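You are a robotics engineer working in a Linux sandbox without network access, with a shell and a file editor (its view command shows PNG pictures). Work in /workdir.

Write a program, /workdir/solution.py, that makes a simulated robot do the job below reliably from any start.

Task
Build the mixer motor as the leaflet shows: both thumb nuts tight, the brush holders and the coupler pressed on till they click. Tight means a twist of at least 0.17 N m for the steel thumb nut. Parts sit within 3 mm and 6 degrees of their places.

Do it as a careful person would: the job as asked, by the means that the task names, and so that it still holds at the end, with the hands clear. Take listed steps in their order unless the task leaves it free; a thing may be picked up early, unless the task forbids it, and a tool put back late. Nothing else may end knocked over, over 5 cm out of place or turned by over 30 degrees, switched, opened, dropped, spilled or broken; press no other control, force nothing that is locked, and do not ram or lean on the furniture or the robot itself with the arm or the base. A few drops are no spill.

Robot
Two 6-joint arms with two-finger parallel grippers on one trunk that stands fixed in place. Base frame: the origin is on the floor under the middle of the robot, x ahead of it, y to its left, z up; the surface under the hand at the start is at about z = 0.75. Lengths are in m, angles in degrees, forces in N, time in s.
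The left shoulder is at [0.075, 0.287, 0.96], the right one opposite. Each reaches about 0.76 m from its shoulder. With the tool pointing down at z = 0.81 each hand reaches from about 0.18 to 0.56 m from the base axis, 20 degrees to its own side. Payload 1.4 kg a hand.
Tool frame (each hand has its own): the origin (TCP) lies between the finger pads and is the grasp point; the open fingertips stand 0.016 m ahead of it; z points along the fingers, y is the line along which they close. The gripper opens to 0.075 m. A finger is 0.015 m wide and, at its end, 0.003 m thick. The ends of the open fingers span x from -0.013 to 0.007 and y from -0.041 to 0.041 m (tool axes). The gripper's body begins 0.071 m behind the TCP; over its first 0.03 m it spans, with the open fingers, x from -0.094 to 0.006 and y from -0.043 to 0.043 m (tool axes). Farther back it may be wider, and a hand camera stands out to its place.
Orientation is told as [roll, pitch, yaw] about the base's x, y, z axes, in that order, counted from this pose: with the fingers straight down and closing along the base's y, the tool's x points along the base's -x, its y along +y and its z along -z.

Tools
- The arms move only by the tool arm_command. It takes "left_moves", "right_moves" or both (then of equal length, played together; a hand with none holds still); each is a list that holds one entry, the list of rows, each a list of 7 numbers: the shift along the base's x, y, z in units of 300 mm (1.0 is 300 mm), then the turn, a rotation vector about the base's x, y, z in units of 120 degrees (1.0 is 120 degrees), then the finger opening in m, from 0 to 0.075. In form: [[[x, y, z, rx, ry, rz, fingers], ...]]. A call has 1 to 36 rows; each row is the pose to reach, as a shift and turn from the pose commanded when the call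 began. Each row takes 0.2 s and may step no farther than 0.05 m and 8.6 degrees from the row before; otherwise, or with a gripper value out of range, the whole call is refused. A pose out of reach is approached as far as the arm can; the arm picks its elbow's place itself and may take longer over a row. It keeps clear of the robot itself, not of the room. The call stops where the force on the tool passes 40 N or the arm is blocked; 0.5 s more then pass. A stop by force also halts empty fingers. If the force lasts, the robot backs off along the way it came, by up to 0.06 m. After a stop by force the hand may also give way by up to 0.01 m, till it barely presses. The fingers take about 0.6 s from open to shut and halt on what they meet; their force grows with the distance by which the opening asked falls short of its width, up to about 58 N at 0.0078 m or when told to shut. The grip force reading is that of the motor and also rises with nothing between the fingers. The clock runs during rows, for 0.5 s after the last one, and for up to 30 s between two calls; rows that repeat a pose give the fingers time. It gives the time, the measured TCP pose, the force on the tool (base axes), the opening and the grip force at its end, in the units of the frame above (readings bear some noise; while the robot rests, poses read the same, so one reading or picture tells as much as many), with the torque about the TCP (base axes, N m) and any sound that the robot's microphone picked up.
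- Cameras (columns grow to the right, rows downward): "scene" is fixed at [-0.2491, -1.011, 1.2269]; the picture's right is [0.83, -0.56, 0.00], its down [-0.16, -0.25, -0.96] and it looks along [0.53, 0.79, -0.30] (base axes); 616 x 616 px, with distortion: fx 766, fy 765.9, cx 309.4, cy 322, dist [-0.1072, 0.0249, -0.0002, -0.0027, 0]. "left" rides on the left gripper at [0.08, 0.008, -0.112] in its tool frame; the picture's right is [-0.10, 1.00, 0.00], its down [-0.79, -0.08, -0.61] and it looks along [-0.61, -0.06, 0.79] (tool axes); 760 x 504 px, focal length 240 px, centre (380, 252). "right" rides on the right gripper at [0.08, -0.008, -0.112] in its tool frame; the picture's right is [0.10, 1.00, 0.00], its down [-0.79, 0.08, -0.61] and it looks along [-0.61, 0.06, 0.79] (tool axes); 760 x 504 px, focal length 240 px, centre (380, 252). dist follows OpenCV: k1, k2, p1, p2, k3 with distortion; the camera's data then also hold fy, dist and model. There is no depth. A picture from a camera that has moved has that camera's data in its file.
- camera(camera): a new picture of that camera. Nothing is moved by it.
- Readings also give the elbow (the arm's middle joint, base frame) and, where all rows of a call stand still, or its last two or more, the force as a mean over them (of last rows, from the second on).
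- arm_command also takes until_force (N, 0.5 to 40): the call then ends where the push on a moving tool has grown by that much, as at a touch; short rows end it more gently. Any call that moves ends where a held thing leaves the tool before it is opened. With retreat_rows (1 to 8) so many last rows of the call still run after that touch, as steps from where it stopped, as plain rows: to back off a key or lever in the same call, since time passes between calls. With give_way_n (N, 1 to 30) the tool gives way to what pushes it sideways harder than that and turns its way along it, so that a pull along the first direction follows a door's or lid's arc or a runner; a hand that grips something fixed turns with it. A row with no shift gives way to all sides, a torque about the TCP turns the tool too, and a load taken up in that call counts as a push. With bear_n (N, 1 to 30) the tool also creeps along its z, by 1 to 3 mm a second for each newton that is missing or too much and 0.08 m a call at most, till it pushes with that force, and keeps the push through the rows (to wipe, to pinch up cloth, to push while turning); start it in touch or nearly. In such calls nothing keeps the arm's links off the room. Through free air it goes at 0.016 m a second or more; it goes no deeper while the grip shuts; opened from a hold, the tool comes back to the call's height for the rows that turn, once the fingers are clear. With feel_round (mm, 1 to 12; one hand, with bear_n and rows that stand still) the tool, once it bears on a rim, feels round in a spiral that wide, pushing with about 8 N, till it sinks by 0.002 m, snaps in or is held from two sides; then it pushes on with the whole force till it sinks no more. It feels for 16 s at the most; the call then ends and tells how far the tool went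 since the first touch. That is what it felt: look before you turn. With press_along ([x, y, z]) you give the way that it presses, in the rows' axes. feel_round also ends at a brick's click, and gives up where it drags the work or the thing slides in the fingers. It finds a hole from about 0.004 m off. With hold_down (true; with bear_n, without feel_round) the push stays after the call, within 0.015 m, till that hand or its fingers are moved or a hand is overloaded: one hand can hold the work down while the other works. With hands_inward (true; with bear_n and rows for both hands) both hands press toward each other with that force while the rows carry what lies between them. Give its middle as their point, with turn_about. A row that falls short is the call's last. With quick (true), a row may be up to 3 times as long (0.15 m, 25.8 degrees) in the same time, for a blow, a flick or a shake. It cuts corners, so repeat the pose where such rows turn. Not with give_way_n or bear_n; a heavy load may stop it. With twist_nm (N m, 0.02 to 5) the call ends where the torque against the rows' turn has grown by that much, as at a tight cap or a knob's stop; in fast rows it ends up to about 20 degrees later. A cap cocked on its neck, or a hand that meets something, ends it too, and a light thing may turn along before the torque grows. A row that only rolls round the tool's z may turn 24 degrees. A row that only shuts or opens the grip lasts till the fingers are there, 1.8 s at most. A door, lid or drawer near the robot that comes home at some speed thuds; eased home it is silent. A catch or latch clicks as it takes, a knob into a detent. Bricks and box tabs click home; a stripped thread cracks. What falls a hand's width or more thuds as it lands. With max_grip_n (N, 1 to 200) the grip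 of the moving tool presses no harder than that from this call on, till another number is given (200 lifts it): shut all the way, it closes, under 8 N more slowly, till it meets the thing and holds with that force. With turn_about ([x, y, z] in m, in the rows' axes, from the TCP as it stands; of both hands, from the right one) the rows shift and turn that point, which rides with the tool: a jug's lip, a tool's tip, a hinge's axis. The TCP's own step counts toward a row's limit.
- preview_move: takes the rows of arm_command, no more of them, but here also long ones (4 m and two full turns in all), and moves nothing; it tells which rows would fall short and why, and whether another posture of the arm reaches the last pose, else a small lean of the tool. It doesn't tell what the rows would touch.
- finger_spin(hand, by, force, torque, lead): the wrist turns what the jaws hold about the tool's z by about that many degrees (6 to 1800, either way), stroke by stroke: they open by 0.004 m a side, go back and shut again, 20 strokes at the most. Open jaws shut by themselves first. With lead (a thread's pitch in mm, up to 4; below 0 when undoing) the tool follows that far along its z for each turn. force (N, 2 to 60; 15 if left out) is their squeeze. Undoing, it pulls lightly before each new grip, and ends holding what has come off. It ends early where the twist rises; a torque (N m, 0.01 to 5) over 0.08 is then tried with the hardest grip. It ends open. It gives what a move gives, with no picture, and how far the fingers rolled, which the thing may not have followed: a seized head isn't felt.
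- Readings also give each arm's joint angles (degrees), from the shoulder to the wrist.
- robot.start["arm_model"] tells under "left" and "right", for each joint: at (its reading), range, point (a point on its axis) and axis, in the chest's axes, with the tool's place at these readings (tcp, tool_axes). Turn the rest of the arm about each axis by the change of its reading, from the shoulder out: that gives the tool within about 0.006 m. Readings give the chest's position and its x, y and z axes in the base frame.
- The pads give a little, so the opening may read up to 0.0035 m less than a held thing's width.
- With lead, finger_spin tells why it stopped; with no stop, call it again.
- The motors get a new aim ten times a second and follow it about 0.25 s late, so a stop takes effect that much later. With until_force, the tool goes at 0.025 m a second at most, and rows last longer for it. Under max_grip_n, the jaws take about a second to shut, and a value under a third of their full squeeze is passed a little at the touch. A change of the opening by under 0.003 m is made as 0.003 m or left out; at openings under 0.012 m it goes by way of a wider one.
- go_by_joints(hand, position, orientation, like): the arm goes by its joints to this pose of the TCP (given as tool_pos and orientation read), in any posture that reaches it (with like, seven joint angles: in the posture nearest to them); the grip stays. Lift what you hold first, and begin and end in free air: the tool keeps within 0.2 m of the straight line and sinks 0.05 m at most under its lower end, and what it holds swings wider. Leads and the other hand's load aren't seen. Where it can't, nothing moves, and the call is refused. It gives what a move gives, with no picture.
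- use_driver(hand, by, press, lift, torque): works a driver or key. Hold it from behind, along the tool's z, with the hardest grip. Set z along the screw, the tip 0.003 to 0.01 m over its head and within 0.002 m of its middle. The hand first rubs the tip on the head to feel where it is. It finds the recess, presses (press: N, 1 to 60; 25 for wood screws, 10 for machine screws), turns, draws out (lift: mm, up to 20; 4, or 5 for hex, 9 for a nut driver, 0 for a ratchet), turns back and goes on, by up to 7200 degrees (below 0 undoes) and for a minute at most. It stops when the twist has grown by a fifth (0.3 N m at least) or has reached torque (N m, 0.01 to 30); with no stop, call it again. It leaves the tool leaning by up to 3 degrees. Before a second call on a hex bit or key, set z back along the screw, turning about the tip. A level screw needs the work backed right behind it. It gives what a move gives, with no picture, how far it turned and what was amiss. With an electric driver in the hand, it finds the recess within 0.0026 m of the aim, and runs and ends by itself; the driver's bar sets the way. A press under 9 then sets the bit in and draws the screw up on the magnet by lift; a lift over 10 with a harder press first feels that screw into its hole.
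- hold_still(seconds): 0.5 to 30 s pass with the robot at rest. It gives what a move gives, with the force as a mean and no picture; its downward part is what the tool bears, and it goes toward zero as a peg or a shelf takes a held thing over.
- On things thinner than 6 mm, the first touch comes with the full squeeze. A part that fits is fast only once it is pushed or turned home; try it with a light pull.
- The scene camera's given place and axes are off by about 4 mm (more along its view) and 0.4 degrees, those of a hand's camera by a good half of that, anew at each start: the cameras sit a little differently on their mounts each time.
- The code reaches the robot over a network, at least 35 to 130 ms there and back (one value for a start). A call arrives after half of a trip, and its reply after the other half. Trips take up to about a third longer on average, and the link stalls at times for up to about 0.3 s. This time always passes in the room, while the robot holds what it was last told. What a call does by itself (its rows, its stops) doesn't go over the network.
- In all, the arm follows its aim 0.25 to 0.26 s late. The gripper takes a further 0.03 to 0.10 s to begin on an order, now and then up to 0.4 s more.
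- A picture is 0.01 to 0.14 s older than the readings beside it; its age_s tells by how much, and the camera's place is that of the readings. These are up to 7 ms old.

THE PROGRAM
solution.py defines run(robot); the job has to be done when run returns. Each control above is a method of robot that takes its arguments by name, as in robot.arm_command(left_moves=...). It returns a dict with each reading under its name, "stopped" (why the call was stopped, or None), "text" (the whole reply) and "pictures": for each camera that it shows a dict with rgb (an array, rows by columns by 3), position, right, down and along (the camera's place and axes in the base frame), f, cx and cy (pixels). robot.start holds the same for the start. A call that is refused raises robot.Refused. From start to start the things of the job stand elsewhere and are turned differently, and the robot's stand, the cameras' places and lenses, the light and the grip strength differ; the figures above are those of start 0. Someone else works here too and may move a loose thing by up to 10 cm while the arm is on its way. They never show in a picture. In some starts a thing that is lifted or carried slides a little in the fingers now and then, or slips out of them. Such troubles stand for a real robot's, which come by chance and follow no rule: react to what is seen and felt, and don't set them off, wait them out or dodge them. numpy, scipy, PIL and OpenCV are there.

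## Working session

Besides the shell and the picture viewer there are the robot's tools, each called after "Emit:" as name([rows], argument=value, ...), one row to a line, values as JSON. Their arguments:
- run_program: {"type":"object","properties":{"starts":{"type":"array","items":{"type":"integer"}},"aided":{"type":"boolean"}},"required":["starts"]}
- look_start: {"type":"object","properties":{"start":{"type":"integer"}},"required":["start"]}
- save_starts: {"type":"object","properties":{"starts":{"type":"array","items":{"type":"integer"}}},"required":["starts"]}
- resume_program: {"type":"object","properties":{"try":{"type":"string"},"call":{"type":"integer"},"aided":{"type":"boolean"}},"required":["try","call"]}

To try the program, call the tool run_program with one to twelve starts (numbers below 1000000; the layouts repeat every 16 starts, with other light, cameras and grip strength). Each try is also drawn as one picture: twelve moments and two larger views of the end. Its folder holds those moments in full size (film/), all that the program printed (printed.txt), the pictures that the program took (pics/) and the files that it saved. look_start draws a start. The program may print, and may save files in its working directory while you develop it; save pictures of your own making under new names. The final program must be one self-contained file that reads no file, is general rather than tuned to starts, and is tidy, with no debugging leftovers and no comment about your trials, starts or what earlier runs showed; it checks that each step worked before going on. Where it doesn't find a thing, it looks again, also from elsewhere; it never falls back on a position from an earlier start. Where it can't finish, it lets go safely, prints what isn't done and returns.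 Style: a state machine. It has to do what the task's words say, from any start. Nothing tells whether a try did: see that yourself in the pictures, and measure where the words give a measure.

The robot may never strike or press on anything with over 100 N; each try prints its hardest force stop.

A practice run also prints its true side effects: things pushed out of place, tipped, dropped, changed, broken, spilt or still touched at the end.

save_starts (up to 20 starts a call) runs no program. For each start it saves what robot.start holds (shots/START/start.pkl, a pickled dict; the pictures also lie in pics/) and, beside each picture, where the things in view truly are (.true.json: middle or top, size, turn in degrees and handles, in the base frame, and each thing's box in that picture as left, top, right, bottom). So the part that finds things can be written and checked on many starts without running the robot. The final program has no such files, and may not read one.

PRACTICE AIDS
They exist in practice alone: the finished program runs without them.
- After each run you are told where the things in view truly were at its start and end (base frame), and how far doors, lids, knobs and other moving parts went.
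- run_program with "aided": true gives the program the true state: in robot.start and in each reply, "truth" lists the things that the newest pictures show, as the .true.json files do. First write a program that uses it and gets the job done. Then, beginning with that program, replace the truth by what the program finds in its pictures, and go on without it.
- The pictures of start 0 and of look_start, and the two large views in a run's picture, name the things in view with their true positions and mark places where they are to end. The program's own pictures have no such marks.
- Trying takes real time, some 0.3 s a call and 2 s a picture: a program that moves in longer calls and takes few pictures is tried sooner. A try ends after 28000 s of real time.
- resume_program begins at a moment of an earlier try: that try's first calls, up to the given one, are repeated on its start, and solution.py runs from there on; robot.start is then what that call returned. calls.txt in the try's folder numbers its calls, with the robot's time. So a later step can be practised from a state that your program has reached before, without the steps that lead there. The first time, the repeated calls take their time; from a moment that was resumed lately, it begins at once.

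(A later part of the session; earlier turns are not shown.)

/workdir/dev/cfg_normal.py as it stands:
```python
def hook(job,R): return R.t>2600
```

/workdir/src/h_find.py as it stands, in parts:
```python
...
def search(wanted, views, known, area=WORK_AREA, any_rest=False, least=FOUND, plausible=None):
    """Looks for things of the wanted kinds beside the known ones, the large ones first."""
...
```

```bash
cd /workdir && cp dev/cfg_normal.py dev/cfg.py && python3 - <<'E'
import re,glob,collections
S=collections.defaultdict(list)
for f in sorted(glob.glob('runs/038_start*/out.txt')):
    for l in open(f):
        if l.startswith('SEEK'):
            name=l[5:l.index('|')].strip()
            m=re.search(r'holder \(([-\d.]+) ([-\d.]+) z0 ([-\d.]+)\)',l)
            if m: S[name].append((f[14:16],float(m[3])))
for k,v in S.items():
    by=collections.defaultdict(list)
    for s,z in v: by[s].append(z)
    print(k, {s:f"{sum(z<=29.6 for z in zs)}/{len(zs)}" for s,zs in by.items()}, sum(z<=29.6 for s,z in v),len(v))
E
cat src/i_hand.py
```

```text
A r2 {'80': '1/1', '81': '5/9', '84': '7/9', '86': '9/9'} 22 28
B r0 {'81': '7/9', '84': '7/9', '86': '9/9'} 23 27
C r3.5 slow {'81': '6/9', '84': '8/9', '86': '8/9'} 22 27
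D grow {'81': '3/9', '84': '9/9', '86': '9/9'} 21 27
E grow slowturn {'81': '4/9', '84': '5/9', '86': '9/9'} 18 27
F r2 then r6 {'81': '6/9', '84': '9/9', '86': '9/9'} 24 27


# ---------------------------------------------------------------- moving a hand

ROW_UNITS = np.r_[np.full(3, 0.3), np.full(3, np.radians(120))]
ROW_TURN = np.radians(7)
MAX_ROWS = 36
MOTOR_STIFFNESS = np.array([78, 78, 78, 10, 10, 10])        # N m per radian
MOTOR_TURNS = np.eye(6)                                     # a motor that tilts its link tilts those beyond it too
MOTOR_TURNS[1, 2] = MOTOR_TURNS[1, 3] = MOTOR_TURNS[2, 3] = 1


class Setback(Exception):
    """Something did not go as meant; the job goes on from a fresh look."""


def rows_needed(step, pace):
    return np.maximum(length(step[..., :3]) / pace, length(step[..., 3:]) / ROW_TURN)


def straight(start, end, pace):
    """Poses, one a row, on the straight line to end."""
    step = gap(start, end)
    count = int(rows_needed(step, pace) * 0.999) + 1
    return nudged(start, step * np.arange(1, count + 1)[:, None] / count)


def swing(hand, start, end, pace):
    """Joint angles, one set a row, on the way between two postures; the ends are eased."""
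    way = np.linspace(start, end, 41)
    tools = chain(hand, way)[0]
    effort = np.r_[0, np.cumsum(rows_needed(gap(tools[:-1], tools[1:]), pace) + 1e-6)]
    marks = np.linspace(0, effort[-1], int(effort[-1] + 0.5) + 2)[1:]
    marks = np.insert(marks, -1, marks[-1] - marks[0] / 4)
    return start + np.interp(marks, effort, np.linspace(0, 1, 41))[:, None] * (end - start)


class Hand:
    """One arm: what it reads, what it was told, and what it holds."""

    def __init__(self, robot, name, calibrations):
        self.robot, self.name, self.calibrations = robot, name, calibrations
        self.clicked = False
        self.note(robot.start)
        self.lens = carry(inverse(self.read), robot.start["pictures"][name]["position"])
        self.command, self.opening = self.read, min(self.width, WIDEST)
        self.lag = np.zeros(6)      # the command leads the reading by this step
        self.load = None            # the held thing, with its pose in the tool's axes
        self.gripped = None         # that pose when it was gripped or last slid

    def note(self, reply):
        turned = Rotation.from_euler("xyz", reply[f"{self.name}_orientation"], degrees=True)
        self.read = pose(turned.as_matrix() @ DOWN, reply[f"{self.name}_tool_pos"])
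        self.joints = joints_for(self.name, self.read)
        self.width, self.force = reply[f"{self.name}_width"], np.array(reply[f"{self.name}_wrist_force"])
        self.twist = reply[f"{self.name}_torque"][2]
        self.stopped, self.text = reply.get("stopped"), reply.get("text", "")
        self.listen(reply)

    def listen(self, reply):
        self.clicked |= bool(re.search(r"^heard.*(snap|click)", reply.get("text", ""), re.MULTILINE))

    @property
    def calibration(self):
        return self.calibrations[self.name]

    @property
    def tool(self):
        """Where the tool truly is."""
        return self.calibration.tool_at(self.joints)

    @property
    def held(self):
        return Thing(self.load.kind, self.tool @ self.load.pose)

    @property
    def grips(self):
        """Whether something keeps the fingers from closing as far as they were told."""
        return self.width > self.opening + 3 * MM

    def as_read(self, T):
        return chain(self.name, self.calibration.joints_for(T))[0]

    def look(self):
        """A picture, taken once the hand has come to rest."""
        for _ in range(3):
            reply = self.robot.camera(camera=self.name)
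            self.listen(reply)
            picture = reply["pictures"][self.name]
            if length(picture["position"] - carry(self.read, self.lens)) < MM:
                break
            self.send(self.command[None])
        return View(picture, self.calibration, self.joints, float(np.clip(self.width, 0, WIDEST)))

    def send(self, commands, **options):
        """Plays commanded poses, one a row, passing over a few that are out of reach. Tells whether it got through."""
        skips = 0
        while len(commands):
            commands = np.vstack([straight(a, b, 0.049) for a, b in zip([self.command, *commands], commands)])
            steps = gap(self.command, commands[:MAX_ROWS])
            count = max(1, np.cumprod(length(steps[:, 3:]) < np.radians(120)).sum())
            rows = np.c_[steps[:count] / ROW_UNITS, np.full(count, self.opening)]
            self.note(self.robot.arm_command(**{f"{self.name}_moves": [rows.tolist()]}, **options))
            short = re.search(r"out of reach.*?row (\d+).*?short by ([\d.]+) m", self.text)
            if self.stopped:
                self.forget_command()
                return False
            if short:
                count, skips = int(short[1]), skips + 1
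                self.fall_short(*[self.command, *commands][count - 1:count + 1], float(short[2]))
                if skips > 6 or length(self.force) > 8:
                    return False
            else:
                self.command = commands[count - 1]
            commands = commands[count:]
        return True

    def fall_short(self, before, wanted, short_by):
        """A row out of reach leaves the command where the hand got to, or would have, had nothing held it up."""
        if length(gap(self.read, wanted)[:3]) < short_by + 0.012 and length(self.force) <= 8:
            self.forget_command()
        else:
            step = gap(before, wanted)
            self.command = nudged(before, step * (1 - short_by / max(length(step[:3]), short_by, MM)))

    def forget_command(self):
        """After a stop the robot takes the place it has reached as its command."""
        self.command, self.lag = self.read, np.zeros(6)

    def ease_off(self):
        """Takes the command back to the blocked hand. A hand that goes along was not blocked, but told otherwise."""
        self.send(self.read[None])
        self.lag = np.zeros(6)
        if not self.load and length(gap(self.read, self.command)[:3]) > 0.02:
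            self.forget_command()

    def move_freely(self, commands):
        if not self.send(commands):
            raise Setback(f"the {self.name} hand was stopped: {self.stopped or 'out of reach'}")
        lead = gap(self.read, self.command)
        if length(gap(self.read, commands[-1])[:3]) > (0.05 if self.load else 0.03):
            self.ease_off()
            raise Setback(f"the {self.name} hand fell short")
        self.lag = self.lag + 0.4 * (lead - self.lag)

    def follow(self, postures, pace=0.04):
        """Goes through free air by way of these joint angles."""
        legs = zip([joints_for(self.name, self.command)] + postures, postures)
        self.move_freely(chain(self.name, np.vstack([swing(self.name, a, b, pace) for a, b in legs]))[0])

    def aim(self, T):
        """The command that should bring the tool to T."""
        return nudged(self.as_read(T), self.lag)

    def glide(self, T, pace=0.015):
        self.move_freely(straight(self.command, self.aim(T), pace))

    def arrive(self, T, tolerance=MM, tries=4):
        """Glides to T until friction leaves the tool close enough."""
        for _ in range(tries):
            self.glide(T)
            if np.abs(gap(self.tool, T)[:3]).max() < tolerance:
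                break

    def work_to(self, T, radius=0.0, pace=MM, linger=0):
        """Goes slowly toward T against whatever it meets, circling on the way to find a hole."""
        end = self.aim(T)
        way = np.array(list(straight(self.command, end, pace)) + [end] * linger)
        rows = np.arange(len(way))
        phase, size = 1.4 * rows, radius * np.minimum(1, rows[::-1] / 4)
        self.send(shifted(way, size[:, None] * np.c_[np.cos(phase), np.sin(phase), 0 * phase]))

    def drag(self, T):
        """Pulls what the fingers hold over the bench to T, leading by as much as its friction takes."""
        lead = 0.012 * unit(gap(self.tool, T)[:3] * [1, 1, 0])
        for _ in range(3):
            self.work_to(shifted(T, lead), pace=6 * MM)
            miss = gap(self.tool, T)[:3] * [1, 1, 0]
            if length(miss) < 5 * MM:
                break
            lead += unit(miss) * min(length(miss), 0.012)
        self.work_to(self.tool, pace=6 * MM)

    def push(self, T, point, force):
        """Has the tool, held up at T, push straight down at point (in its axes): each motor aims past its place."""
        q = self.calibration.joints_for(T)
        heights = carry(chain(self.name, q + 0.01 * np.vstack([np.zeros(6), MOTOR_TURNS]))[0], point[None])[:, 0, 2]
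        torques = -force * (heights[1:] - heights[0]) / np.radians(0.01)
        end = nudged(chain(self.name, q + np.degrees(torques / MOTOR_STIFFNESS) @ MOTOR_TURNS)[0], self.lag)
        return self.send(np.vstack([straight(self.command, end, 3.5 * MM), end[None]]))

    def set_fingers(self, opening):
        self.opening = float(np.clip(opening, 0, WIDEST))
        self.send(self.command[None])

    def open_round(self, width, spare):
        """Opens the fingers by spare on either side of something this wide."""
        for _ in range(3):
            self.set_fingers(width + 2 * spare)
            if self.width > width + spare / 2:
                break

    def grip(self, width):
        """Squeezes hard on something that should be this wide."""
        before = self.opening
        self.set_fingers(width - 9 * MM)
        if not self.grips or self.width > width + 3 * MM:
            self.set_fingers(before)
            raise Setback(f"the {self.name} hand has no proper hold")
```

```bash
cd /workdir && cat src/m_job.py
```

```text
# ---------------------------------------------------------------- the job

IN_HAND = np.array([0.7, 0.4, 0.9, 0.3, 1.5, 0.3])      # how far a held part may have shifted, in the tool's axes
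ON_MOTOR = np.array([0.7, 0.7, 3, 1.5, 1.5, 3])
SLIDES = steps_grid([0], [-0.7, 0, 0.7], either_way(7.5, 0.75) + 3, [0], either_way(24, 3), [0])
PUSHES = (9, 15, 21, 27, 33)                            # N
TIGHT = 0.31            # N m as read, well over 0.17 N m and the wrist's own friction
THREAD = 1              # mm a turn
PATIENCE = 12           # setbacks at one step before giving up
TROUBLES = (Setback, ValueError, IndexError)            # the last two: a fit or a plan had nothing to work on


class State(Enum):
    SURVEY = auto()
    FIND = auto()
    PLAN = auto()
    HAUL = auto()
    PICK = auto()
    BRING = auto()
    SET_DOWN = auto()
    INSERT = auto()
    TIGHTEN = auto()
    RELEASE = auto()
    CHECK = auto()
    REGRIP = auto()
    RECOVER = auto()
    FINISH = auto()
    END = auto()


class Job:
    """The state machine: each state is a method that returns the next state."""

    def __init__(self, robot):
        self.robot = robot
        self.calibrations = {name: Calibration(name) for name in SIDES}
        self.hands = {name: Hand(robot, name, self.calibrations) for name in SIDES}
        self.hand = self.hands["left"]      # the one that is not parked
        self.world = self.hauling = self.move = None
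        self.goal = None                    # the tool pose that the hand is making for
        self.spin = self.stroke = None      # how the part is turned on its seat; for a nut, the angles of a stroke
        self.offset = None                  # how far from its seat the part was seen
        self.placed = False                 # the part is on the motor, but not yet seen to be home
        self.lost = False                   # it was neither seen nor felt there, so it may have fallen off
        self.tight = False                  # the nut in work has been seen to bear the twist
        self.doubt = None                   # a place where things may not be as they are thought to be
        self.stages = [list(stage) for stage in STAGES]
        self.setbacks = self.plans = self.hauls = 0
        self.state = State.SURVEY

    @property
    def step(self):
        return self.move.target.step

    @property
    def seated(self):
        """The part in work as it will sit on the motor."""
        return Thing(self.step.kind, self.world.motor.pose @ self.step.pose() @ self.spin)

    @property
    def least_match(self):
        """The more often things have gone wrong, the fainter the likeness that is followed up."""
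        return max(FOUND - 0.02 * self.setbacks, FAINT)

    def advance(self):
        try:
            self.state = getattr(self, self.state.name.lower())()
        except (*TROUBLES, self.robot.Refused) as trouble:
            print(f"Setback in {self.state.name}: {trouble}")
            self.setbacks += 1
            self.state = State.RECOVER if self.setbacks <= PATIENCE else State.FINISH

    # ------------------------------------------------------------ getting about

    def travel(self, goal):
        hand, arm = self.hand, self.hand.calibration
        bulk = Bulk(max(hand.width, hand.opening), hand.load)
        hand.follow(route(arm, hand.joints, arm.joints_for(goal), self.world.cloud(), bulk))

    def use(self, name):
        if self.hand.name != name:
            self.travel(parking(self.hand.name))
        self.hand = self.hands[name]
        return self.hand

    def top_near(self, place):
        """The height of the highest thing round a place."""
        cloud = np.vstack([thing.skin for thing in self.world.everything()])
        return cloud[length(cloud[:, :2] - place[:2]) < 0.07, 2].max(initial=BENCH + 0.03)

    def back_off(self):
        """Straight up, till the hand and its load are over what stands around. Tells whether they came free."""
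        hand, start = self.hand, self.hand.tool
        rise = self.top_near(start[:3, 3]) + 0.015 - BENCH - Bulk(hand.width, hand.load).height(start)
        if rise > 0:
            hand.work_to(shifted(start, 0.022 * UP), pace=0.008)
            if hand.load and gap(start, hand.tool)[2] < 0.01:
                hand.work_to(start, pace=0.008)
                return False
            hand.work_to(shifted(start, max(rise, 0.022) * UP), pace=0.012)
        return True

    # ------------------------------------------------------------ looking

    def look_round(self, place=None):
        """Views of a place from several sides, or of the whole bench. A hand that holds a part takes them all."""
        load = self.hand.load
        arms = [self.hand.calibration] if load else list(self.calibrations.values())
        height = 0.9 + 0.003 * self.setbacks
        hang = max(load.skin[:, 2].max() - 0.016, 0) if load else 0
        if place is None:
            viewpoints = [(arm.hand, lifted(arm, survey_pose(arm.hand, *spot, height + 0.02), height + hang))
                          for arm in arms for spot in SURVEY]
        else:
            viewpoints = close_ups(arms, place, max(height, self.top_near(place) + 0.035) + hang)
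        views = []
        for name, T in viewpoints:
            if Bulk(self.hands[name].width, load).clearance(T[None], self.world.cloud())[0] > 0.015:
                self.use(name)
                self.travel(T)
                views.append(self.hand.look())
        return views

    def see_load(self, view):
        """Corrects how the part sits in the fingers, also after it has slid."""
        hand, others, axes = self.hand, self.world.everything(), view.tool[:3, :3]
        if not hand.grips:
            raise Setback(f"the {hand.load.kind.name} has left the fingers")
        kind, last, gripped = hand.load.kind, view.tool @ hand.load.pose, view.tool @ hand.gripped
        seen, fits = sightings(Thing(kind, last), [view], others), []
        slid = best_of(view.tool @ nudged(np.eye(4), SLIDES) @ hand.gripped, seen) if seen else last
        for start, expected, handicap in ((last, gripped, 0), (slid, gripped, 0.05), (slid, slid, 0.3)):
            held = Thing(kind, start)
            match = refine(held, sightings(held, [view], others), IN_HAND, expected=expected, axes=axes)
            fits.append((match - handicap, held.pose, expected))
        match, *poses = max(fits, key=lambda fit: fit[0])
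        hand.load.pose, hand.gripped = inverse(view.tool) @ poses
        return match

    def see_motor(self, view):
        motor, part = self.world.motor, [self.hand.held] if self.hand.load else [self.seated] if self.placed else []
        match = see_again(motor, view, self.world.things + part, (4, 16), self.least_match)
        if not match:
            self.doubt = motor.middle
            raise Setback("the motor is not where it was")
        return match

    def see_work(self):
        view = self.hand.look()
        self.see_load(view)
        self.see_motor(view)

    def see_placed(self, views):
        """Looks for the part on its way down to the seat. Tells how well it shows there."""
        step, motor, others, part = self.step, self.world.motor, self.world.everything(), self.seated
        seat, rises = part.pose, np.arange(-1, step.gates[0] - step.seat[2] + 2)
        seen = sightings(part, views, others)
        if not seen:
            return 0.0
        part.pose = best_of(shifted(seat, rises[:, None] * MM * UP), seen)
        match = refine(part, sightings(part, views, others), ON_MOTOR)
        self.offset = gap(seat, part.pose)[:3] @ motor.pose[:3, :3]
        colour = 0.5 if step.kind in BARE_STEEL else colour_fit(part, views, others, 2.5 * MM)
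        return match * (0.4 + 0.6 * colour)

    # ------------------------------------------------------------ finding and planning

    def survey(self):
        for hand in self.hands.values():
            if hand.read[2, 3] < 0.95:
                hand.glide(shifted(hand.tool, (0.96 - hand.read[2, 3]) * UP), 0.03)
            hand.opening = 0.03
            hand.follow([joints_for(hand.name, parking(hand.name))])
        views = []
        for name, hand in self.hands.items():
            for spot in SURVEY:
                hand.follow([joints_for(name, survey_pose(name, *spot, 0.93 + 0.003 * self.setbacks))], 0.045)
                views.append(hand.look())
            hand.follow([joints_for(name, parking(name))])
        spots, equations = calibrate_by_spots(views, self.calibrations)
        things = search(lacking([]), views, [])
        if not any(thing.kind is FRAME for thing in things):
            raise Setback("the frame is not in sight")
        calibrate_by_things(views, self.calibrations, things, equations)
        things += search(lacking([thing.kind for thing in things]), views, things, any_rest=True)
        self.world = World(things, spots, self.calibrations)
        return State.FIND if self.world.missing() else State.PLAN

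    def find(self):
        """Looks round the doubtful place, then over the whole bench if something is still missing."""
        world, busy = self.world, self.placed and not self.lost or self.hand.load
        in_work = [self.move.source.thing.kind] if busy else []
        views = [] if self.doubt is None else self.look_round(self.doubt)
        if views:
            world.update(views, bounds(self.doubt[None], 0.15), in_work, FOUND)
        self.doubt = None
        if set(world.missing(in_work)) - {BOARD} or self.setbacks % 4 == 3:
            views = self.look_round()
            if views:
                world.update(views, WORK_AREA, in_work, self.least_match)
        if self.lost:
            self.placed, self.lost = self.step.kind in world.missing(), False
        return State.CHECK if self.placed else State.PLAN

    def plan(self):
        self.plans, self.goal = self.plans + 1, None
        if not self.stages or self.plans > 2 * PATIENCE:
            return State.FINISH
        world, steps = self.world, self.stages[0]
        if self.hand.load:
            wanted = self.hand.load.kind is steps[0].kind and not self.hauling
            source = self.move.source.keep(self.move.choice)
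            self.move = wanted and plan_toward(steps, source, world) or self.plan_letting_go()
            return State.BRING
        parts = [thing for thing in world.things if thing.kind is steps[0].kind]
        if not parts:
            raise Setback(f"no {steps[0].kind.name} is in sight")
        if set(world.missing()) - {BOARD} and not world.fitted and self.setbacks < 2:
            raise Setback("not all parts are in sight")
        self.hauling = plan_haul(world) if not world.fitted and self.hauls < 3 else None
        if self.hauling and not self.hauling.clearing:
            return State.HAUL
        move = self.hauling.clearing if self.hauling else plan_step(steps, parts, world)
        if not move and world.drop_guard(parts[0]):
            return State.PLAN
        self.move = move or first_of(plan_room(steps, part, world) for part in parts)
        if not self.move:
            self.doubt = parts[0].middle
            raise Setback(f"no grasp brings the {steps[0].kind.name} to its place")
        return State.PICK

    def plan_letting_go(self):
        """A carry of the held part to a free place, else back to where it was taken."""
        source = self.move.source.keep(self.move.choice)
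        return plan_aside(source, self.world) or replace(self.move, target=source)

    # ------------------------------------------------------------ work on the bench

    def haul(self):
        """Slides the frame over the bench by one of its sockets."""
        hauling, motor, hand = self.hauling, self.world.motor, self.use(self.hauling.hand)
        on_frame, width = inverse(motor.pose) @ hauling.tool, PINCHES[FRAME][0].width * MM
        self.hauls, self.goal = self.hauls + 1, hauling.tool
        self.travel(lifted(hand.calibration, hauling.tool, BENCH + 0.135))
        self.see_motor(hand.look())
        hand.set_fingers(width + 2 * RELEASE_GAP)
        self.travel(shifted(motor.pose @ on_frame, 0.025 * UP))
        self.see_motor(hand.look())
        hand.arrive(shifted(motor.pose @ on_frame, 0.019 * UP), 1.5 * MM)
        hand.arrive(motor.pose @ on_frame)
        hand.grip(width)
        try:
            hand.drag(hauling.goal @ on_frame)
        finally:
            motor.pose = Thing(FRAME, hand.tool @ inverse(on_frame)).settled
            hand.open_round(width, RELEASE_GAP)
        hand.glide(shifted(hand.tool, 0.03 * UP))
        self.see_motor(hand.look())
        self.back_off()
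        return State.PLAN

    def pick(self):
        hand, source, things = self.use(self.move.hand), self.move.source, self.world.things
        thing, self.goal = source.thing, source.tool_for(self.move.choice, hand.tool)
        on_thing, self.doubt = inverse(thing.pose) @ self.goal, thing.middle
        self.travel(shifted(self.goal, source.rise * UP))
        if not see_again(thing, hand.look(), self.world.everything(thing), (3, 8), self.least_match):
            things.remove(thing)
            raise Setback(f"the {thing.kind.name} is not where it was")
        self.take(thing.pose @ on_thing, source.rise, source.finger_gap)
        things.remove(thing)
        self.doubt, self.tight, hand.clicked = None, False, False
        hand.glide(shifted(thing.pose @ on_thing, source.rise * UP))
        return State.BRING

    def take(self, tool, rise, finger_gap):
        """Comes down on the part and grips it. A hold that is too high or too low is taken anew."""
        hand, grasp = self.hand, self.move.grasp
        opening = hand.opening = min(grasp.width + 2 * finger_gap, WIDEST)
        hand.arrive(shifted(tool, (rise - 0.008) * UP), 2 * MM, 2)
        hand.glide(shifted(tool, 0.004 * UP), 0.01)
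        for attempt in range(3):
            if attempt:
                hand.set_fingers(opening)
            hand.arrive(tool)
            hand.grip(grasp.width)
            if abs(gap(hand.tool, tool)[2]) < grasp.pinch.slack * MM:
                break
        miss = gap(np.eye(4), inverse(hand.tool) @ tool) * [1, 0, 1, 0, 1, 0]       # the pads set the rest right
        hand.gripped = nudged(np.eye(4), miss) @ inverse(grasp.tool)
        hand.load = Thing(self.move.source.thing.kind, hand.gripped)

    def bring(self):
        """Carries the part to over its seat, or over a place on the bench."""
        hand, move, step, motor = self.hand, self.move, self.step, self.world.motor
        self.goal = move.target.tool_for(move.choice, hand.tool)
        place = self.goal @ inverse(move.grasp.tool)
        if not step:
            self.travel(shifted(place @ inverse(hand.load.pose), move.target.rise * UP))
            return State.SET_DOWN
        self.spin = pose((inverse(motor.pose) @ place)[:3, :3])
        if step.kind is NUT:
            self.stroke = longest_stroke(hand.calibration, motor.pose @ step.pose(), move.grasp, move.target.cloud)
            self.spin = pose(about("z", self.stroke[0]))
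        self.travel(self.tool_at(step.top))
        return State.INSERT

    def set_down(self):
        hand, target, grasp = self.hand, self.move.target, self.move.grasp
        self.see_load(hand.look())
        tool = self.goal @ inverse(grasp.tool) @ inverse(hand.load.pose)
        for height in (target.rise - 0.012, 0.012, 0.004, 0.0, -0.0015):
            hand.glide(shifted(tool, height * UP))
        thing = replace(target.thing, pose=target.thing.settled)
        hand.load, self.doubt = None, thing.middle
        hand.open_round(grasp.width, target.finger_gap)
        hand.glide(shifted(tool, target.rise * UP))
        self.goal = None
        if not see_again(thing, hand.look(), self.world.everything(), (4, 9), self.least_match):
            raise Setback(f"the {thing.kind.name} is not where it was put")
        self.world.things.append(thing)
        self.doubt = None
        return State.PLAN

    # ------------------------------------------------------------ work on the motor

    def tool_at(self, height):
        """The tool's pose with the held part at this height over its seat's place."""
        return self.world.motor.pose @ self.step.pose(height) @ self.spin @ inverse(self.hand.load.pose)

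    def height(self):
        return (inverse(self.world.motor.pose) @ self.hand.held.pose)[2, 3] / MM

    def off_axis(self):
        """The shift that would bring the held part over its seat."""
        return gap(self.hand.tool, self.tool_at(self.height()))[:3] * [1, 1, 0]

    def insert(self):
        hand, step = self.hand, self.step
        self.see_work()
        for gate in step.gates:
            self.pass_gate(gate)
        if step.kind is NUT:
            return State.TIGHTEN
        for radius in () if step.kind in CLICKING else (0, 2, 3):
            if self.height() > step.bottom + 1 + radius / 2:
                hand.work_to(self.tool_at(step.bottom - 2 - 2 * radius), radius * MM, 5 * MM, 1 + 2 * radius)
                self.see_work()
        return State.RELEASE

    def is_past(self, gate, attempt):
        """Whether the part has found its way at a gate. The more tries have failed, the less its height is trusted."""
        depth, bite = gate - self.height(), self.step.bite if gate == self.step.gates[-1] else 4
        return depth > 4 or depth > bite - 0.4 * attempt and length(self.off_axis()) < 1.6 * MM

    def pass_gate(self, gate):
        """Lowers the part in small circles till it finds its way; each try allows for the drift of the last."""
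        hand, step, drift = self.hand, self.step, np.zeros(3)
        for attempt, radius in enumerate(step.seeks):
            if attempt or not self.is_past(gate, 0):
                if self.height() > step.gates[0] + 8:
                    hand.arrive(self.tool_at(gate + 7), 1.5 * MM)
                else:
                    hand.work_to(self.tool_at(gate + 5), pace=5 * MM)
                self.see_work()
                hand.work_to(shifted(self.tool_at(max(gate - 8, step.bottom - 4)), drift), radius * MM, linger=5)
                self.see_work()
            drift = np.clip(drift + 0.7 * self.off_axis(), -5 * MM, 5 * MM)
            if self.is_past(gate, attempt) and (step.kind not in CLICKING or self.press(attempt)):
                return
        raise Setback(f"the {step.kind.name} does not go in")

    def press(self, attempt):
        """Pushes ever harder on the held part, unless it stands on a rim. Tells whether it clicked."""
        hand, seat = self.hand, self.step.seat[2]
        hand.work_to(self.tool_at(seat - 6), 2 * MM, 2 * MM, 2)
        for force in PUSHES:
            if hand.clicked or not hand.push(self.tool_at(seat), hand.load.pose[:3, 3], force):
                break
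            if self.height() > seat + 4.6 + 0.5 * attempt:
                break
        hand.work_to(self.tool_at(self.height() - 3), pace=6 * MM)
        self.placed = hand.clicked
        self.see_work()
        return hand.clicked

    def tighten(self):
        """Spins the nut down stroke by stroke; once the twist has risen, goes on in steps and reads it."""
        hand, step, yaws, grasp = self.hand, self.step, self.stroke, self.move.grasp
        start, press = self.height(), 4 * MM * (yaws[1:] > yaws[-3])
        self.placed, snug = True, False

        def wind(poses, rises=0.0, **options):
            return hand.send(shifted(hand.as_read(poses), np.multiply.outer(rises + hand.lag[2], UP)), **options)

        for turns in np.arange(0, 11, (yaws[0] - yaws[-1]) / 360):
            height = max(start - THREAD * turns, step.seat[2] + 2)
            tools = round_stud(self.world.motor.pose @ step.pose(height), yaws, grasp)
            if snug:
                twists = [0]
                for tool in tools[1:12]:
                    if np.mean(twists[-2:]) <= TIGHT:
                        wind(np.array([tool] * 4))
                        twists.append(hand.twist)
                self.tight = np.mean(twists[-2:]) > TIGHT or np.mean(twists[-4:]) > 0.85 * TIGHT      # or the pads slip
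                if self.tight:
                    return State.RELEASE
                snug = np.mean(twists[-4:]) > 0.5 * TIGHT
            else:
                snug = not wind(tools[1:], -press, twist_nm=0.2)
            hand.open_round(grasp.width, RELEASE_GAP)
            wind(tools[np.argmin(length(gap(hand.tool, tools)[:, 3:]))::-1])
            miss = gap(hand.tool, tools[0])
            hand.lag[2] = np.clip(hand.lag[2] + 0.5 * miss[2], -8 * MM, 8 * MM)
            if length(miss[:2]) > 4.5 * MM:       # a finger has caught on the bridge
                wind(tools[[0, 0, 0, 0]], np.array([12, 12, 6, 0]) * MM)
            hand.grip(grasp.width)
        raise Setback("the nut does not tighten")

    def release(self):
        hand = self.hand
        hand.load, self.placed = None, True
        hand.open_round(self.move.grasp.width, self.step.finger_gap)
        hand.glide(shifted(hand.tool, min(self.move.target.rise, 0.05) * UP))
        view = hand.look()
        self.see_motor(view)
        seen = self.see_placed([view]) > FOUND
        return self.tick_off() if self.is_home(seen) else State.CHECK

    def check(self):
        """Looks at the part from several sides."""
        world = self.world
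        views = self.look_round(world.motor.middle)
        relocate(world.motor, views, world.things + [self.seated], 3)
        seen = self.see_placed(views) > self.least_match
        if self.is_home(seen):
            return self.tick_off()
        if not seen:
            self.lost, self.doubt = True, world.motor.middle
            raise Setback(f"the {self.step.kind.name} does not show on the motor")
        self.setbacks += 1
        return State.REGRIP if self.setbacks <= PATIENCE else State.FINISH

    def is_home(self, seen):
        if self.step.kind in CLICKING:
            return self.hands[self.move.hand].clicked
        return seen and self.offset[2] < 3.2 * MM and (self.tight or self.step.kind is not NUT)

    def tick_off(self):
        self.world.add_fitted(Thing(self.step.kind, self.step.pose()))
        self.world.shunned.clear()
        self.stages[0].remove(self.step)
        self.stages = [stage for stage in self.stages if stage]
        self.setbacks, self.plans, self.placed = 0, 0, False
        return State.PLAN

    def regrip(self):
        """Takes hold again of a part that is on the motor, but not home."""
        hand, step, motor = self.use(self.move.hand), self.step, self.world.motor
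        on_motor = shifted(step.pose() @ self.spin, self.offset) @ self.move.grasp.tool
        rise = max((step.top - step.seat[2]) * MM - self.offset[2], 0.02)
        self.travel(shifted(motor.pose @ on_motor, rise * UP))
        self.see_motor(hand.look())
        self.lost = True
        self.take(motor.pose @ on_motor, rise, step.finger_gap)
        self.placed, self.lost, self.tight = step.kind is NUT, False, False
        return State.INSERT

    # ------------------------------------------------------------ after a setback, and at the end

    def recover(self):
        hand = self.hand
        if self.world is None:
            return State.SURVEY
        if hand.load and self.placed:
            return State.RELEASE
        over_seat = bool(hand.load and self.step and self.spin is not None and length(self.off_axis()) < 0.015)
        if hand.load and not hand.grips:
            self.placed, self.doubt = over_seat, None if over_seat else hand.held.middle
            hand.load = None
        elif self.goal is not None:
            self.world.shunned.append(self.goal)
        self.goal = None
        return State.RELEASE if not self.back_off() and over_seat else State.FIND

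    def let_go(self):
        if self.hand.load and self.placed:
            self.release()
        elif self.hand.load and self.hand.grips:
            self.back_off()
            self.move = self.plan_letting_go()
            self.bring()
            self.set_down()

    def park(self):
        self.back_off()
        self.travel(parking(self.hand.name))

    def finish(self):
        for action in (self.let_go, self.park) if self.world else ():
            try:
                action()
            except (*TROUBLES, self.robot.Refused) as trouble:
                print(f"Setback in FINISH: {trouble}")
        left = [step.kind.name for stage in self.stages for step in stage]
        print("Not done: " + ", ".join(left) if left else "The motor is built.")
        return State.END


def run(robot):
    job = Job(robot)
    while job.state is not State.END:
        job.advance()
```

```bash
cd /workdir && cat src/l_steps.py && cat src/k_plan.py
```

```text
# ---------------------------------------------------------------- the leaflet's steps

@dataclass(eq=False)
class Step:
    kind: Kind
    seat: tuple             # where the part's origin belongs, in mm in the frame's axes
    gates: tuple            # its heights where it has to find a hole or a pin
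    release: float = 0      # how far over the seat it may be let go
    bite: float = 4         # how far under the last gate it is known to be in
    finger_gap: float = RELEASE_GAP
    pitch: tuple = (0, np.inf)      # the tool's best pitch, and how much more or less does little harm
    seeks: tuple = (2.0, 2.5, 3.0, 3.5, 2.5, 4.0, 3.0, 4.5)     # the radius circled in each try at a gate

    @property
    def bottom(self):
        return self.seat[2] + self.release

    @property
    def top(self):
        """A height at which the part passes over the motor."""
        return max(self.gates[0], STUD_TOP) + 15

    def pose(self, height=None):
        x, y, z = self.seat
        return pose(position=np.array([x, y, z if height is None else height]) * MM)


SHAFT_TOP = 141
STAGES = [
    [Step(BEARING, (0, 0, 19), (24,), release=2.5, bite=1.3, finger_gap=2.5 * MM, pitch=(-16, 6))],
    [Step(HOLDER, (0, side * SOCKET_Y, 21), (30,), bite=0.8, finger_gap=3 * MM, pitch=(0, 12),
          seeks=(2.0, 3.0, 4.0, 5.0, 3.5, 5.5, 2.5, 4.5)) for side in (1, -1)],
    [Step(BRASS, (side * STUD_X, 0, 14), (STUD_TOP,)) for side in (1, -1)],
    [Step(STATOR, (0, 0, 45.7), (STUD_TOP - 6.3,))],
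    [Step(ARMATURE, (0, 0, 18), (80, 44, 29))],
    [Step(BLUE, (side * STUD_X, 0, 72), (STUD_TOP,)) for side in (1, -1)],
    [Step(BRIDGE, (0, 0, 92), (SHAFT_TOP, STUD_TOP))],
    [Step(NUT, (side * STUD_X, 0, 99.6), (STUD_TOP,), release=3.4, bite=1, pitch=(0, 6)) for side in (1, -1)],
    [Step(BEARING, (0, 0, 100), (SHAFT_TOP, 105), release=2.5, bite=1.3)],
    [Step(FAN, (0, 0, 110), (SHAFT_TOP,))],
    [Step(COUPLER, (0, 0, 129), (SHAFT_TOP,), pitch=(-4, 12))],
]
CLICKING = (HOLDER, COUPLER)
BARE_STEEL = (STATOR, BRIDGE, NUT, FAN)     # their colour does not tell them from the motor


def round_stud(seat, yaws, grasp):
    return seat @ pose(about("z", yaws)) @ grasp.tool


def longest_stroke(arm, seat, grasp, cloud):
    """The angles of the longest clockwise turn that the hand has room for round a nut's seat."""
    yaws = -np.arange(0, 720, 6.0)
    tools = round_stud(seat, yaws, grasp)
    free = joint_room(arm.rough_joints(tools)) > 9
    if free.any():
        free[free] = bulk_at(35).clearance(tools[free], cloud[cloud[:, 2] > BENCH + STUD_TOP * MM]) > 3 * MM
    return max((part[1:] for part in np.split(yaws, np.flatnonzero(~free))), key=len)


def seat_of(step, world, cloud):
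    part = Thing(step.kind, world.motor.pose @ step.pose(step.bottom))
    seat = Placement(part, world, cloud, (step.top - step.bottom) * MM, step.finger_gap, 0.5 * MM)
    seat.step = step
    seat.costs += [((grasp.pitch - step.pitch[0]) / step.pitch[1]) ** 2 for grasp in seat.grasps]
    for (i, hand), (j, grasp) in product(enumerate(SIDES), enumerate(seat.grasps)) if step.kind is NUT else ():
        fit = abs(grasp.pitch) <= 32 and not grasp.pinch.tip
        stroke = longest_stroke(world.arms[hand], world.motor.pose @ step.pose(), grasp, cloud) if fit else []
        seat.costs[i, :, j] += 200 / len(stroke) if len(stroke) > 6 else np.inf
    return seat


def plan_toward(steps, source, world):
    """The next carry on the cheapest way from source to the seat of one of the steps."""
    cloud = world.cloud(source.thing)
    return plan_move(source, [seat_of(step, world, cloud) for step in steps], lambda: stops_for(source.thing, world))


def plan_step(steps, parts, world):
    """The cheapest next carry of one of the parts."""
    for sources in zip(*(ways_to_take(part, world) for part in parts)):
        moves = [move for move in (plan_toward(steps, source, world) for source in sources) if move]
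        if moves:
            return min(moves, key=lambda move: move.cost)
    return None


def plan_room(steps, part, world):
    """A carry that takes away a neighbour which keeps the part from its seat."""
    crowded_spots = np.array([part.middle[:2], world.motor.middle[:2]])
    reserved = np.vstack([ring(radius, 12, spot) for spot in crowded_spots for radius in (0.03, 0.07)])
    distances = {other: (length(crowded_spots - other.middle[:2]) - [0, 0.04]).min()
                 for other in world.things if other is not part and other.kind is not BOARD}
    roomier = copy(world)
    for other in sorted(distances, key=distances.get)[:4]:
        move = clear_away(other, world, [reserved])
        if move:
            roomier.things = [thing for thing in roomier.things if thing is not other]
            if plan_step(steps, [part], roomier):
                return move
    return None


# ---------------------------------------------------------------- bringing the frame within easy reach

PLATE = np.array([65, 45]) * MM
HAULS = steps_grid(either_way(270, 15), either_way(270, 15), [0], [0], [0], [0, -24, 24])


@dataclass
class Haul:
    """Sliding the frame over the bench by one of its sockets."""
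    hand: str
    tool: np.ndarray
    goal: np.ndarray            # the frame's pose after it
    clearing: Move | None       # a carry that has to clear the way before


def stand_cost(frames, world):
    """How awkward it is to build the motor with the frame at each of these poses."""
    roots = np.array([arm_root(hand)[:2] for hand in SIDES])
    studs = carry(frames, np.array([[STUD_X, 0, 0], [-STUD_X, 0, 0]]) * MM)[..., None, :2]
    middles = frames[:, :2, 3]
    reach = length(middles[:, None] - roots)
    cost = excess(length(studs - roots).min(-1).max(-1), 0.44, 0.01) + excess(reach, 0.46, 0.09).sum(-1)
    cost += excess(16, room_for_first_bearing(frames, world), 3)
    for armature in (thing.middle[:2] for thing in world.things if thing.kind is ARMATURE):
        cost += excess(reach[:, np.argmin(length(armature - roots))], 0.46, 0.04)
        cost += excess(0.13, length(middles - armature), 0.02)
    walls = np.vstack([world.clutter, world.guard])[:, :2]
    return cost + excess(0.15, cKDTree(walls).query(middles)[0], 0.025) + excess(0.34, middles[:, 0], 0.025)


def excess(value, limit, unit):
    return (np.maximum(value - limit, 0) / unit) ** 2


def room_for_first_bearing(frames, world):
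    """The joint room of the better hand. The fingers only fit between the sockets, and leaning away from the studs."""
    step = STAGES[0][0]
    grasp = Grasp(PINCHES[step.kind][0], step.pitch[0])
    on_frame = np.array([step.pose(height) @ pose(about("z", [[90], [-90]])) for height in (step.bottom, step.top)])
    tools = frames @ on_frame @ grasp.tool
    return np.max([joint_room(arm.rough_joints(tools)).min(0) for arm in world.arms.values()], (0, 1))


def off_plate(frames, points):
    """For each pose of the frame, how near its plate is to the points."""
    points = np.unique((points * [1, 1, 0] / 0.004).round(), axis=0) * 0.004
    return length(np.maximum(np.abs(carry(inverse(frames), points)[..., :2]) - PLATE, 0)).min(-1)


def worthwhile_hauls(world):
    """The steps of the frame that gain more than they cost, and what each of them gains."""
    frame = world.motor.pose
    corners = carry(nudged(frame, HAULS), at_height(rectangle(*PLATE), 0))[..., :2]
    hauls = HAULS[(world.inland(corners).min(1) > -0.005) & (length(HAULS[:, :3]) < 0.28)]
    cost = stand_cost(nudged(frame, hauls), world) + 3 + hauls[:, 5] ** 2 + 10 * length(hauls[:, :3])
    gain = stand_cost(frame[None], world) - cost
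    return hauls[gain > 0], gain[gain > 0]


def plan_haul(world):
    """The haul that is most worth its while, if any is."""
    hauls, gain = worthwhile_hauls(world)
    if not len(hauls):
        return None
    ways, blocks = np.array([nudged(world.motor.pose, share * hauls) for share in np.linspace(0, 1, 9)]), {}
    for thing in world.things:
        room = np.min([off_plate(frames, thing.skin) for frames in ways], 0)
        blocks[thing] = room < (0.012 if thing.kind is BOARD else 0.02)
        gain[blocks[thing]] -= np.inf if thing.kind in (BOARD, ARMATURE) else 1 + (thing.kind.radius / 0.025) ** 2
    for _ in range(30):
        best = np.argmax(gain)
        if gain[best] <= 0:
            break
        gain[best], way = 0, ways[::2, best]
        blockers = [thing for thing in world.things if blocks[thing][best]]
        hand, tool = haul_grasp(way, world, world.cloud(world.motor, *blockers))
        if hand is None:
            continue
        if not blockers:
            return Haul(hand, tool, way[-1], None)
        swept = carry(way, at_height(spots_in([-PLATE, PLATE], 0.015), 0))[..., :2].reshape(-1, 2)
        largest = max(blockers, key=lambda thing: thing.kind.radius)
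        clearing = clear_away(largest, world, [swept])
        if clearing:
            return Haul(hand, tool, way[-1], clearing)
        gain[blocks[largest]] = 0
    return None


def haul_grasp(way, world, cloud):
    """The hand, and its first tool pose, that best keeps hold of a socket through these poses of the frame."""
    skin = FRAME.shape.skin
    skin = skin[(np.abs(skin[:, 1]) < 15 * MM) | (skin[:, 2] < 13.5 * MM)]
    stands = [Placement(Thing(FRAME, T), world, np.vstack([cloud, carry(T, skin)]), 0.03, RELEASE_GAP, 2 * MM).check()
              for T in way]
    costs = sum(stand.costs for stand in stands)
    hand, *grasp = np.unravel_index(np.argmin(costs), costs.shape)
    return list(SIDES)[hand] if np.isfinite(costs.min()) else None, stands[0].tools[tuple(grasp)]


# ---------------------------------------------------------------- places to look from

# x, y (to the hand's own side), yaw, pitch and lean of the tool for a look round the whole bench
SURVEY = [(0.30, 0.34, 0, 0, 0), (0.45, 0.36, 0, 25, 0), (0.42, 0.44, -75, 5, 0), (0.36, 0.26, 0, 5, 25),
          (0.43, 0.26, -85, 0, 0), (0.45, 0.20, 0, 25, 0), (0.41, 0.08, -95, 5, 10), (0.43, 0.03, -10, 25, 0),
          (0.30, 0.08, -20, 0, 0), (0.38, 0.13, 55, 5, -10), (0.43, 0.30, 75, 0, -10), (0.36, 0.30, 10, 10, -25)]
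# outward and sideways shift, yaw and pitch of the tool for a look round one place
CLOSE_UP = [(-0.09, 0, 0, 0), (-0.02, 0.09, -50, 0), (0.04, 0.04, 30, 15), (0.04, -0.04, -30, 15),
            (-0.02, -0.09, 50, 0)]


def survey_pose(hand, x, y, yaw, pitch, lean, height):
    side = SIDES[hand]
    return pose(tool_axes(side * yaw, pitch, side * lean), [x, side * y, height])


def parking(hand):
    return survey_pose(hand, 0.24, 0.45, 30, 0, 0, 1.0)


def lifted(arm, T, height):
    return arm.tool_at(raised(arm.hand, arm.joints_for(T), height))


def close_ups(arms, place, height):
    """The hand of the nearest arm, with tool poses that show the place from several sides."""
    arm = min(arms, key=lambda arm: length(place - arm_root(arm.hand)))
    bearing = angle(*(place - arm_root(arm.hand))[1::-1])
    for out, aside, yaw, pitch in CLOSE_UP:
        position = at_height(place[:2], height) + about("z", bearing) @ [out, aside, 0]
        yield arm.hand, lifted(arm, pose(tool_axes(bearing + yaw, pitch), position), height)


# ---------------------------------------------------------------- choosing grasps

@dataclass(frozen=True)
class Pinch:
    """A way to hold a part, in mm: the point on its axis that is gripped, and how far ahead of the TCP that lies."""
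    height: float
    depth: float
    width: float
    turn: float = 0         # 0: the fingers close along the part's y; 90: along its x
    steepest: float = 90    # degrees by which the tool may be pitched against the part's axis
    cost: float = 0
    aside: float = 0        # the point lies this far off the axis, along the part's y
    tip: float = 0          # the part is gripped as it lies when turned by this about its y
    slack: float = 3        # by how much the fingers may be too high or too low


def across(*values, **options):
    """Both pinches that close along the part's x as it lies."""
    return [Pinch(*values, turn=turn, **options) for turn in (90, -90)]


def by_faces(height):
    """The pinches for a wheel that stands on its edge."""
    return across(height / 2, 10, height, tip=90, steepest=24, cost=1)


PINCHES = {
    FRAME: across(24, 11, 20, steepest=48, aside=SOCKET_Y),
    BEARING: [Pinch(8, 13, 26, slack=1.2), Pinch(6, 12.5, 26, cost=1.5, slack=1.5), *by_faces(10)],
    HOLDER: [Pinch(17, 11, 15.6, turn=90, steepest=32), Pinch(16, 12, 30, cost=1),
             *across(11.5, 11, 23, steepest=44, tip=90), Pinch(15, 13, 30, tip=180, steepest=56, cost=1)],
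    BRASS: [Pinch(29, 8, 14, slack=4), Pinch(21, 12, 14, cost=1), Pinch(21, 14.5, 14, cost=2, slack=2)],
    STATOR: [Pinch(17, 4, 56, steepest=44, slack=4)],
    ARMATURE: [Pinch(100, 0, 8, slack=20), Pinch(90, 6, 8, cost=1, slack=20),
               *(Pinch(45, 5, 34, turn, steepest=36, cost=1, tip=90) for turn in (0, 180))],
    BLUE: [Pinch(13, 9, 14), Pinch(11, 12, 14, cost=1), Pinch(11, 14.5, 14, cost=2, slack=2)],
    BRIDGE: [Pinch(5, 13, 38, steepest=44, slack=1.5), Pinch(6.5, 13, 38, steepest=44, cost=1, slack=1.5)],
    NUT: [Pinch(9.5, 11, 25, slack=1.5), Pinch(6, 13, 25, tip=180, steepest=56, cost=1, slack=2), *by_faces(14)],
    FAN: [Pinch(11, 10, 54, steepest=44)],
    COUPLER: [Pinch(10, 10, 30), Pinch(8, 10, 30, tip=180, steepest=56, cost=1), *by_faces(18)],
}
PICK_GAP, RELEASE_GAP = 9 * MM, 5 * MM      # between an open finger and the part
REGRASP_COST = 4.0


@dataclass(eq=False)
class Grasp:
    pinch: Pinch
    pitch: float

    @property
    def width(self):
        return self.pinch.width * MM

    @cached_property
    def tool(self):
        """The tool's pose in the part's axes."""
        pinch = self.pinch
        R = about("y", -pinch.tip) @ tool_axes(pinch.turn, self.pitch)
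        return pose(R, ([0, pinch.aside, pinch.height] - R @ [0.5, 0, pinch.depth]) * MM)


@lru_cache(maxsize=None)
def grasps_of(kind):
    pitches = np.r_[either_way(56, 4), -90, -78, -66, 66, 78, 90]
    return [Grasp(pinch, pitch) for pinch in PINCHES[kind] for pitch in pitches if abs(pitch) <= pinch.steepest]


def symmetries(kind, T):
    """The turns that leave the part, lying as at T, as it is."""
    if kind.period:
        yaws = np.arange(0, 360, kind.period)
    elif abs(T[2, 2]) > 0.999:
        yaws = np.arange(0, 360, 15)
    else:
        yaws = angle(T[2, 1], T[2, 0]) + np.array([0, 180])
    turns = pose(about("z", yaws))
    flipped = pose(about("y", 180), 2 * kind.middle)
    return np.vstack([turns, turns @ flipped]) if kind.reversible and abs(T[2, 2]) < 0.9 else turns


def shortfall(value, least, ample):
    """A cost that is 0 from ample on, 2 at least, and endless under that."""
    return np.where(value < least, np.inf, 2 * np.clip((ample - value) / (ample - least), 0, 1) ** 2)


@lru_cache(maxsize=None)
def bulk_at(opening_mm):
    return Bulk(min(opening_mm * MM, WIDEST))


def reach_cost(arm, tools, rise):
    low, high = (arm.rough_joints(shifted(tools, lift * UP)) for lift in (0, rise))
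    return shortfall(np.minimum(joint_room(low), joint_room(high) + 1.5), 5, 16) + 0.1 * (low[..., 5] / 90) ** 2


def likeness(tools, other):
    """Whether tool poses lie within 3 cm and 30 degrees of another."""
    cosine = ((tools[:, :3, :3] * other[:3, :3]).sum((1, 2)) - 1) / 2
    return (length(tools[:, :3, 3] - other[:3, 3]) < 0.03) & (cosine > np.cos(np.radians(30)))


class Placement:
    """One pose of a part, and what each grasp of each hand costs there."""

    step = None     # the leaflet's step whose seat this is

    def __init__(self, thing, world, cloud, rise, finger_gap, least_room):
        self.thing, self.cloud, self.rise, self.finger_gap, self.least_room = thing, cloud, rise, finger_gap, least_room
        self.grasps, tools, bulk = grasps_of(thing.kind), self.tools, bulk_at(40)
        tilt = np.degrees(np.arccos(np.clip(-tools[..., 2, 2], -1, 1)))
        upright = tilt < 60
        tools = tools[upright]
        cost = (((tilt / 28) ** 2 + [grasp.pinch.cost / 2 for grasp in self.grasps])[upright]
                + shortfall(bulk.height(tools), 0, 1.5 * MM) + shortfall(bulk.height(tools, 0), 3 * MM, 12 * MM))
        cost += sum(REGRASP_COST * likeness(tools, other) for other in world.shunned)
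        self.costs = np.full((len(SIDES),) + tilt.shape, np.inf)        # for each hand, symmetry and grasp
        self.costs[:, upright] = [cost + reach_cost(world.arms[hand], tools, rise) for hand in SIDES]
        self.checked = False

    @property
    def tools(self):
        turned = self.thing.pose @ symmetries(self.thing.kind, self.thing.pose)
        return turned[:, None] @ np.array([grasp.tool for grasp in grasps_of(self.thing.kind)])

    @property
    def best(self):
        """The cost of each choice of hand and grasp."""
        return self.costs.min(1).ravel()

    def check(self):
        """Adds the cost of what is in the way."""
        tools = self.tools
        for pinch in PINCHES[self.thing.kind] if not self.checked else ():
            open_ = np.isfinite(self.costs).any(0) & [grasp.pinch == pinch for grasp in self.grasps]
            if open_.any():
                room = np.minimum(*(bulk_at(round(pinch.width + 2 * spare / MM)).clearance(tools[open_], self.cloud)
                                    for spare in (0, self.finger_gap)))
                self.costs[:, open_] += shortfall(room, self.least_room, self.least_room + 9 * MM)
        self.checked = True
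        return self

    def keep(self, choice):
        """Leaves only one hand and grasp, as the part is held so already."""
        hand, grasp = divmod(choice, len(self.grasps))
        self.costs[:], self.costs[hand, :, grasp] = np.inf, self.costs[hand, :, grasp].copy()
        return self

    def tool_for(self, choice, near):
        """The best tool pose for this hand and grasp; of much the same ones, that with the least turn from near."""
        hand, grasp = divmod(choice, len(self.grasps))
        tools, costs = self.tools[:, grasp], self.costs[hand, :, grasp]
        return tools[np.argmin(costs + 0.15 * length(gap(near, tools)[:, 3:]))]


@dataclass
class Move:
    """One carry: from where the thing is to a stop on the bench or to its seat."""
    source: Placement
    target: Placement
    choice: int
    cost: float

    @property
    def hand(self):
        return list(SIDES)[self.choice // len(self.source.grasps)]

    @property
    def grasp(self):
        return self.source.grasps[self.choice % len(self.source.grasps)]


def plan_move(source, goals, stops=list):
    """The first carry of the cheapest way to one of the goals. stops() gives the places for changing the grasp."""
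    stops = lru_cache(stops)
    source.check()
    while True:
        cost, way = cheapest_way(source, goals, [])
        if cost > REGRASP_COST + 1:
            cost, way = cheapest_way(source, goals, stops())
        if not np.isfinite(cost):
            return None
        if all(placement.checked for placement in way):
            return Move(source, way[0], int(np.argmin(source.best + way[0].best)), cost)
        for placement in way:
            placement.check()


def cheapest_way(source, goals, stops):
    """The cost and the placements of the best way to a goal. Each stop is a pair: as put down, and as taken up."""
    at_goal = np.array([goal.best for goal in goals])
    onward, ways = at_goal.min(0), [[goals[i]] for i in at_goal.argmin(0)]      # for a part held by each choice
    if stops:
        put, taken = (np.array([placement.best for placement in column]) for column in zip(*stops))
        for _ in range(4):
            leaving = taken + onward
            arriving = put + REGRASP_COST + leaving.min(1)[:, None]
            ways = [[*stops[i], *ways[leaving[i].argmin()]] if arriving[i, choice] < onward[choice] else ways[choice]
                    for choice, i in enumerate(arriving.argmin(0))]
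            onward = np.minimum(onward, arriving.min(0))
    total = source.best + onward
    return total.min(), ways[total.argmin()]


def on_bench(thing, world, cloud, finger_gap=PICK_GAP, least_room=3 * MM):
    """The hand hovers over its grasp so that it clears the thing, to look at it."""
    return Placement(thing, world, cloud, min(thing.skin[:, 2].max() - BENCH, 0.038) + 0.016, finger_gap, least_room)


def ways_to_take(thing, world):
    """The thing where it lies: with the fingers well open, then for a tight spot."""
    cloud = world.cloud(thing)
    yield on_bench(thing, world, cloud)
    yield on_bench(thing, world, cloud, 4 * MM, 0.5 * MM)


def askew(kind, rest):
    """A rest tipped by five degrees more: let go like that, the thing rights itself."""
    low = [(kind.shape.skin @ about("y", tip)[2]).min() / MM for tip in (rest.tip, rest.tip + 5)]
    return Rest(rest.tip + 5, rest.lift + low[0] - low[1])


def stops_for(thing, world, reserved=()):
    """Where the thing may be put down, lying as it does or nearer upright. The armature is only laid on its side."""
    kind, cloud, stops = thing.kind, world.cloud(thing), []
    rests = [rest for rest in kind.rests if rest.tip <= thing.rest.tip and rest.spin in (0, thing.rest.spin)]
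    rests = kind.rests[1:] if kind is ARMATURE else rests
    for spot, rest in product(world.free_spots(thing, reserved), rests):
        def placements(lying, period):
            return [on_bench(Thing(kind, kind.resting(lying, yaw, spot), rest), world, cloud, least_room=5 * MM)
                    for yaw in range(0, period, 30)]

        settled = placements(rest, 360 if rest.on_side else kind.period or 30)
        stops += zip(settled, settled)
        if rest.tip < thing.rest.tip:
            stops += zip(placements(askew(kind, rest), 360), cycle(settled))
    return stops


def plan_aside(source, world, reserved=()):
    """A carry that takes a thing to a free place, away from the reserved spots."""
    goals = [put for put, taken in stops_for(source.thing, world, reserved) if put is taken]
    return plan_move(source, goals) if goals else None


def clear_away(thing, world, reserved):
    return first_of(plan_aside(source, world, reserved) for source in ways_to_take(thing, world))


def first_of(options):
    return next(filter(None, options), None)
```

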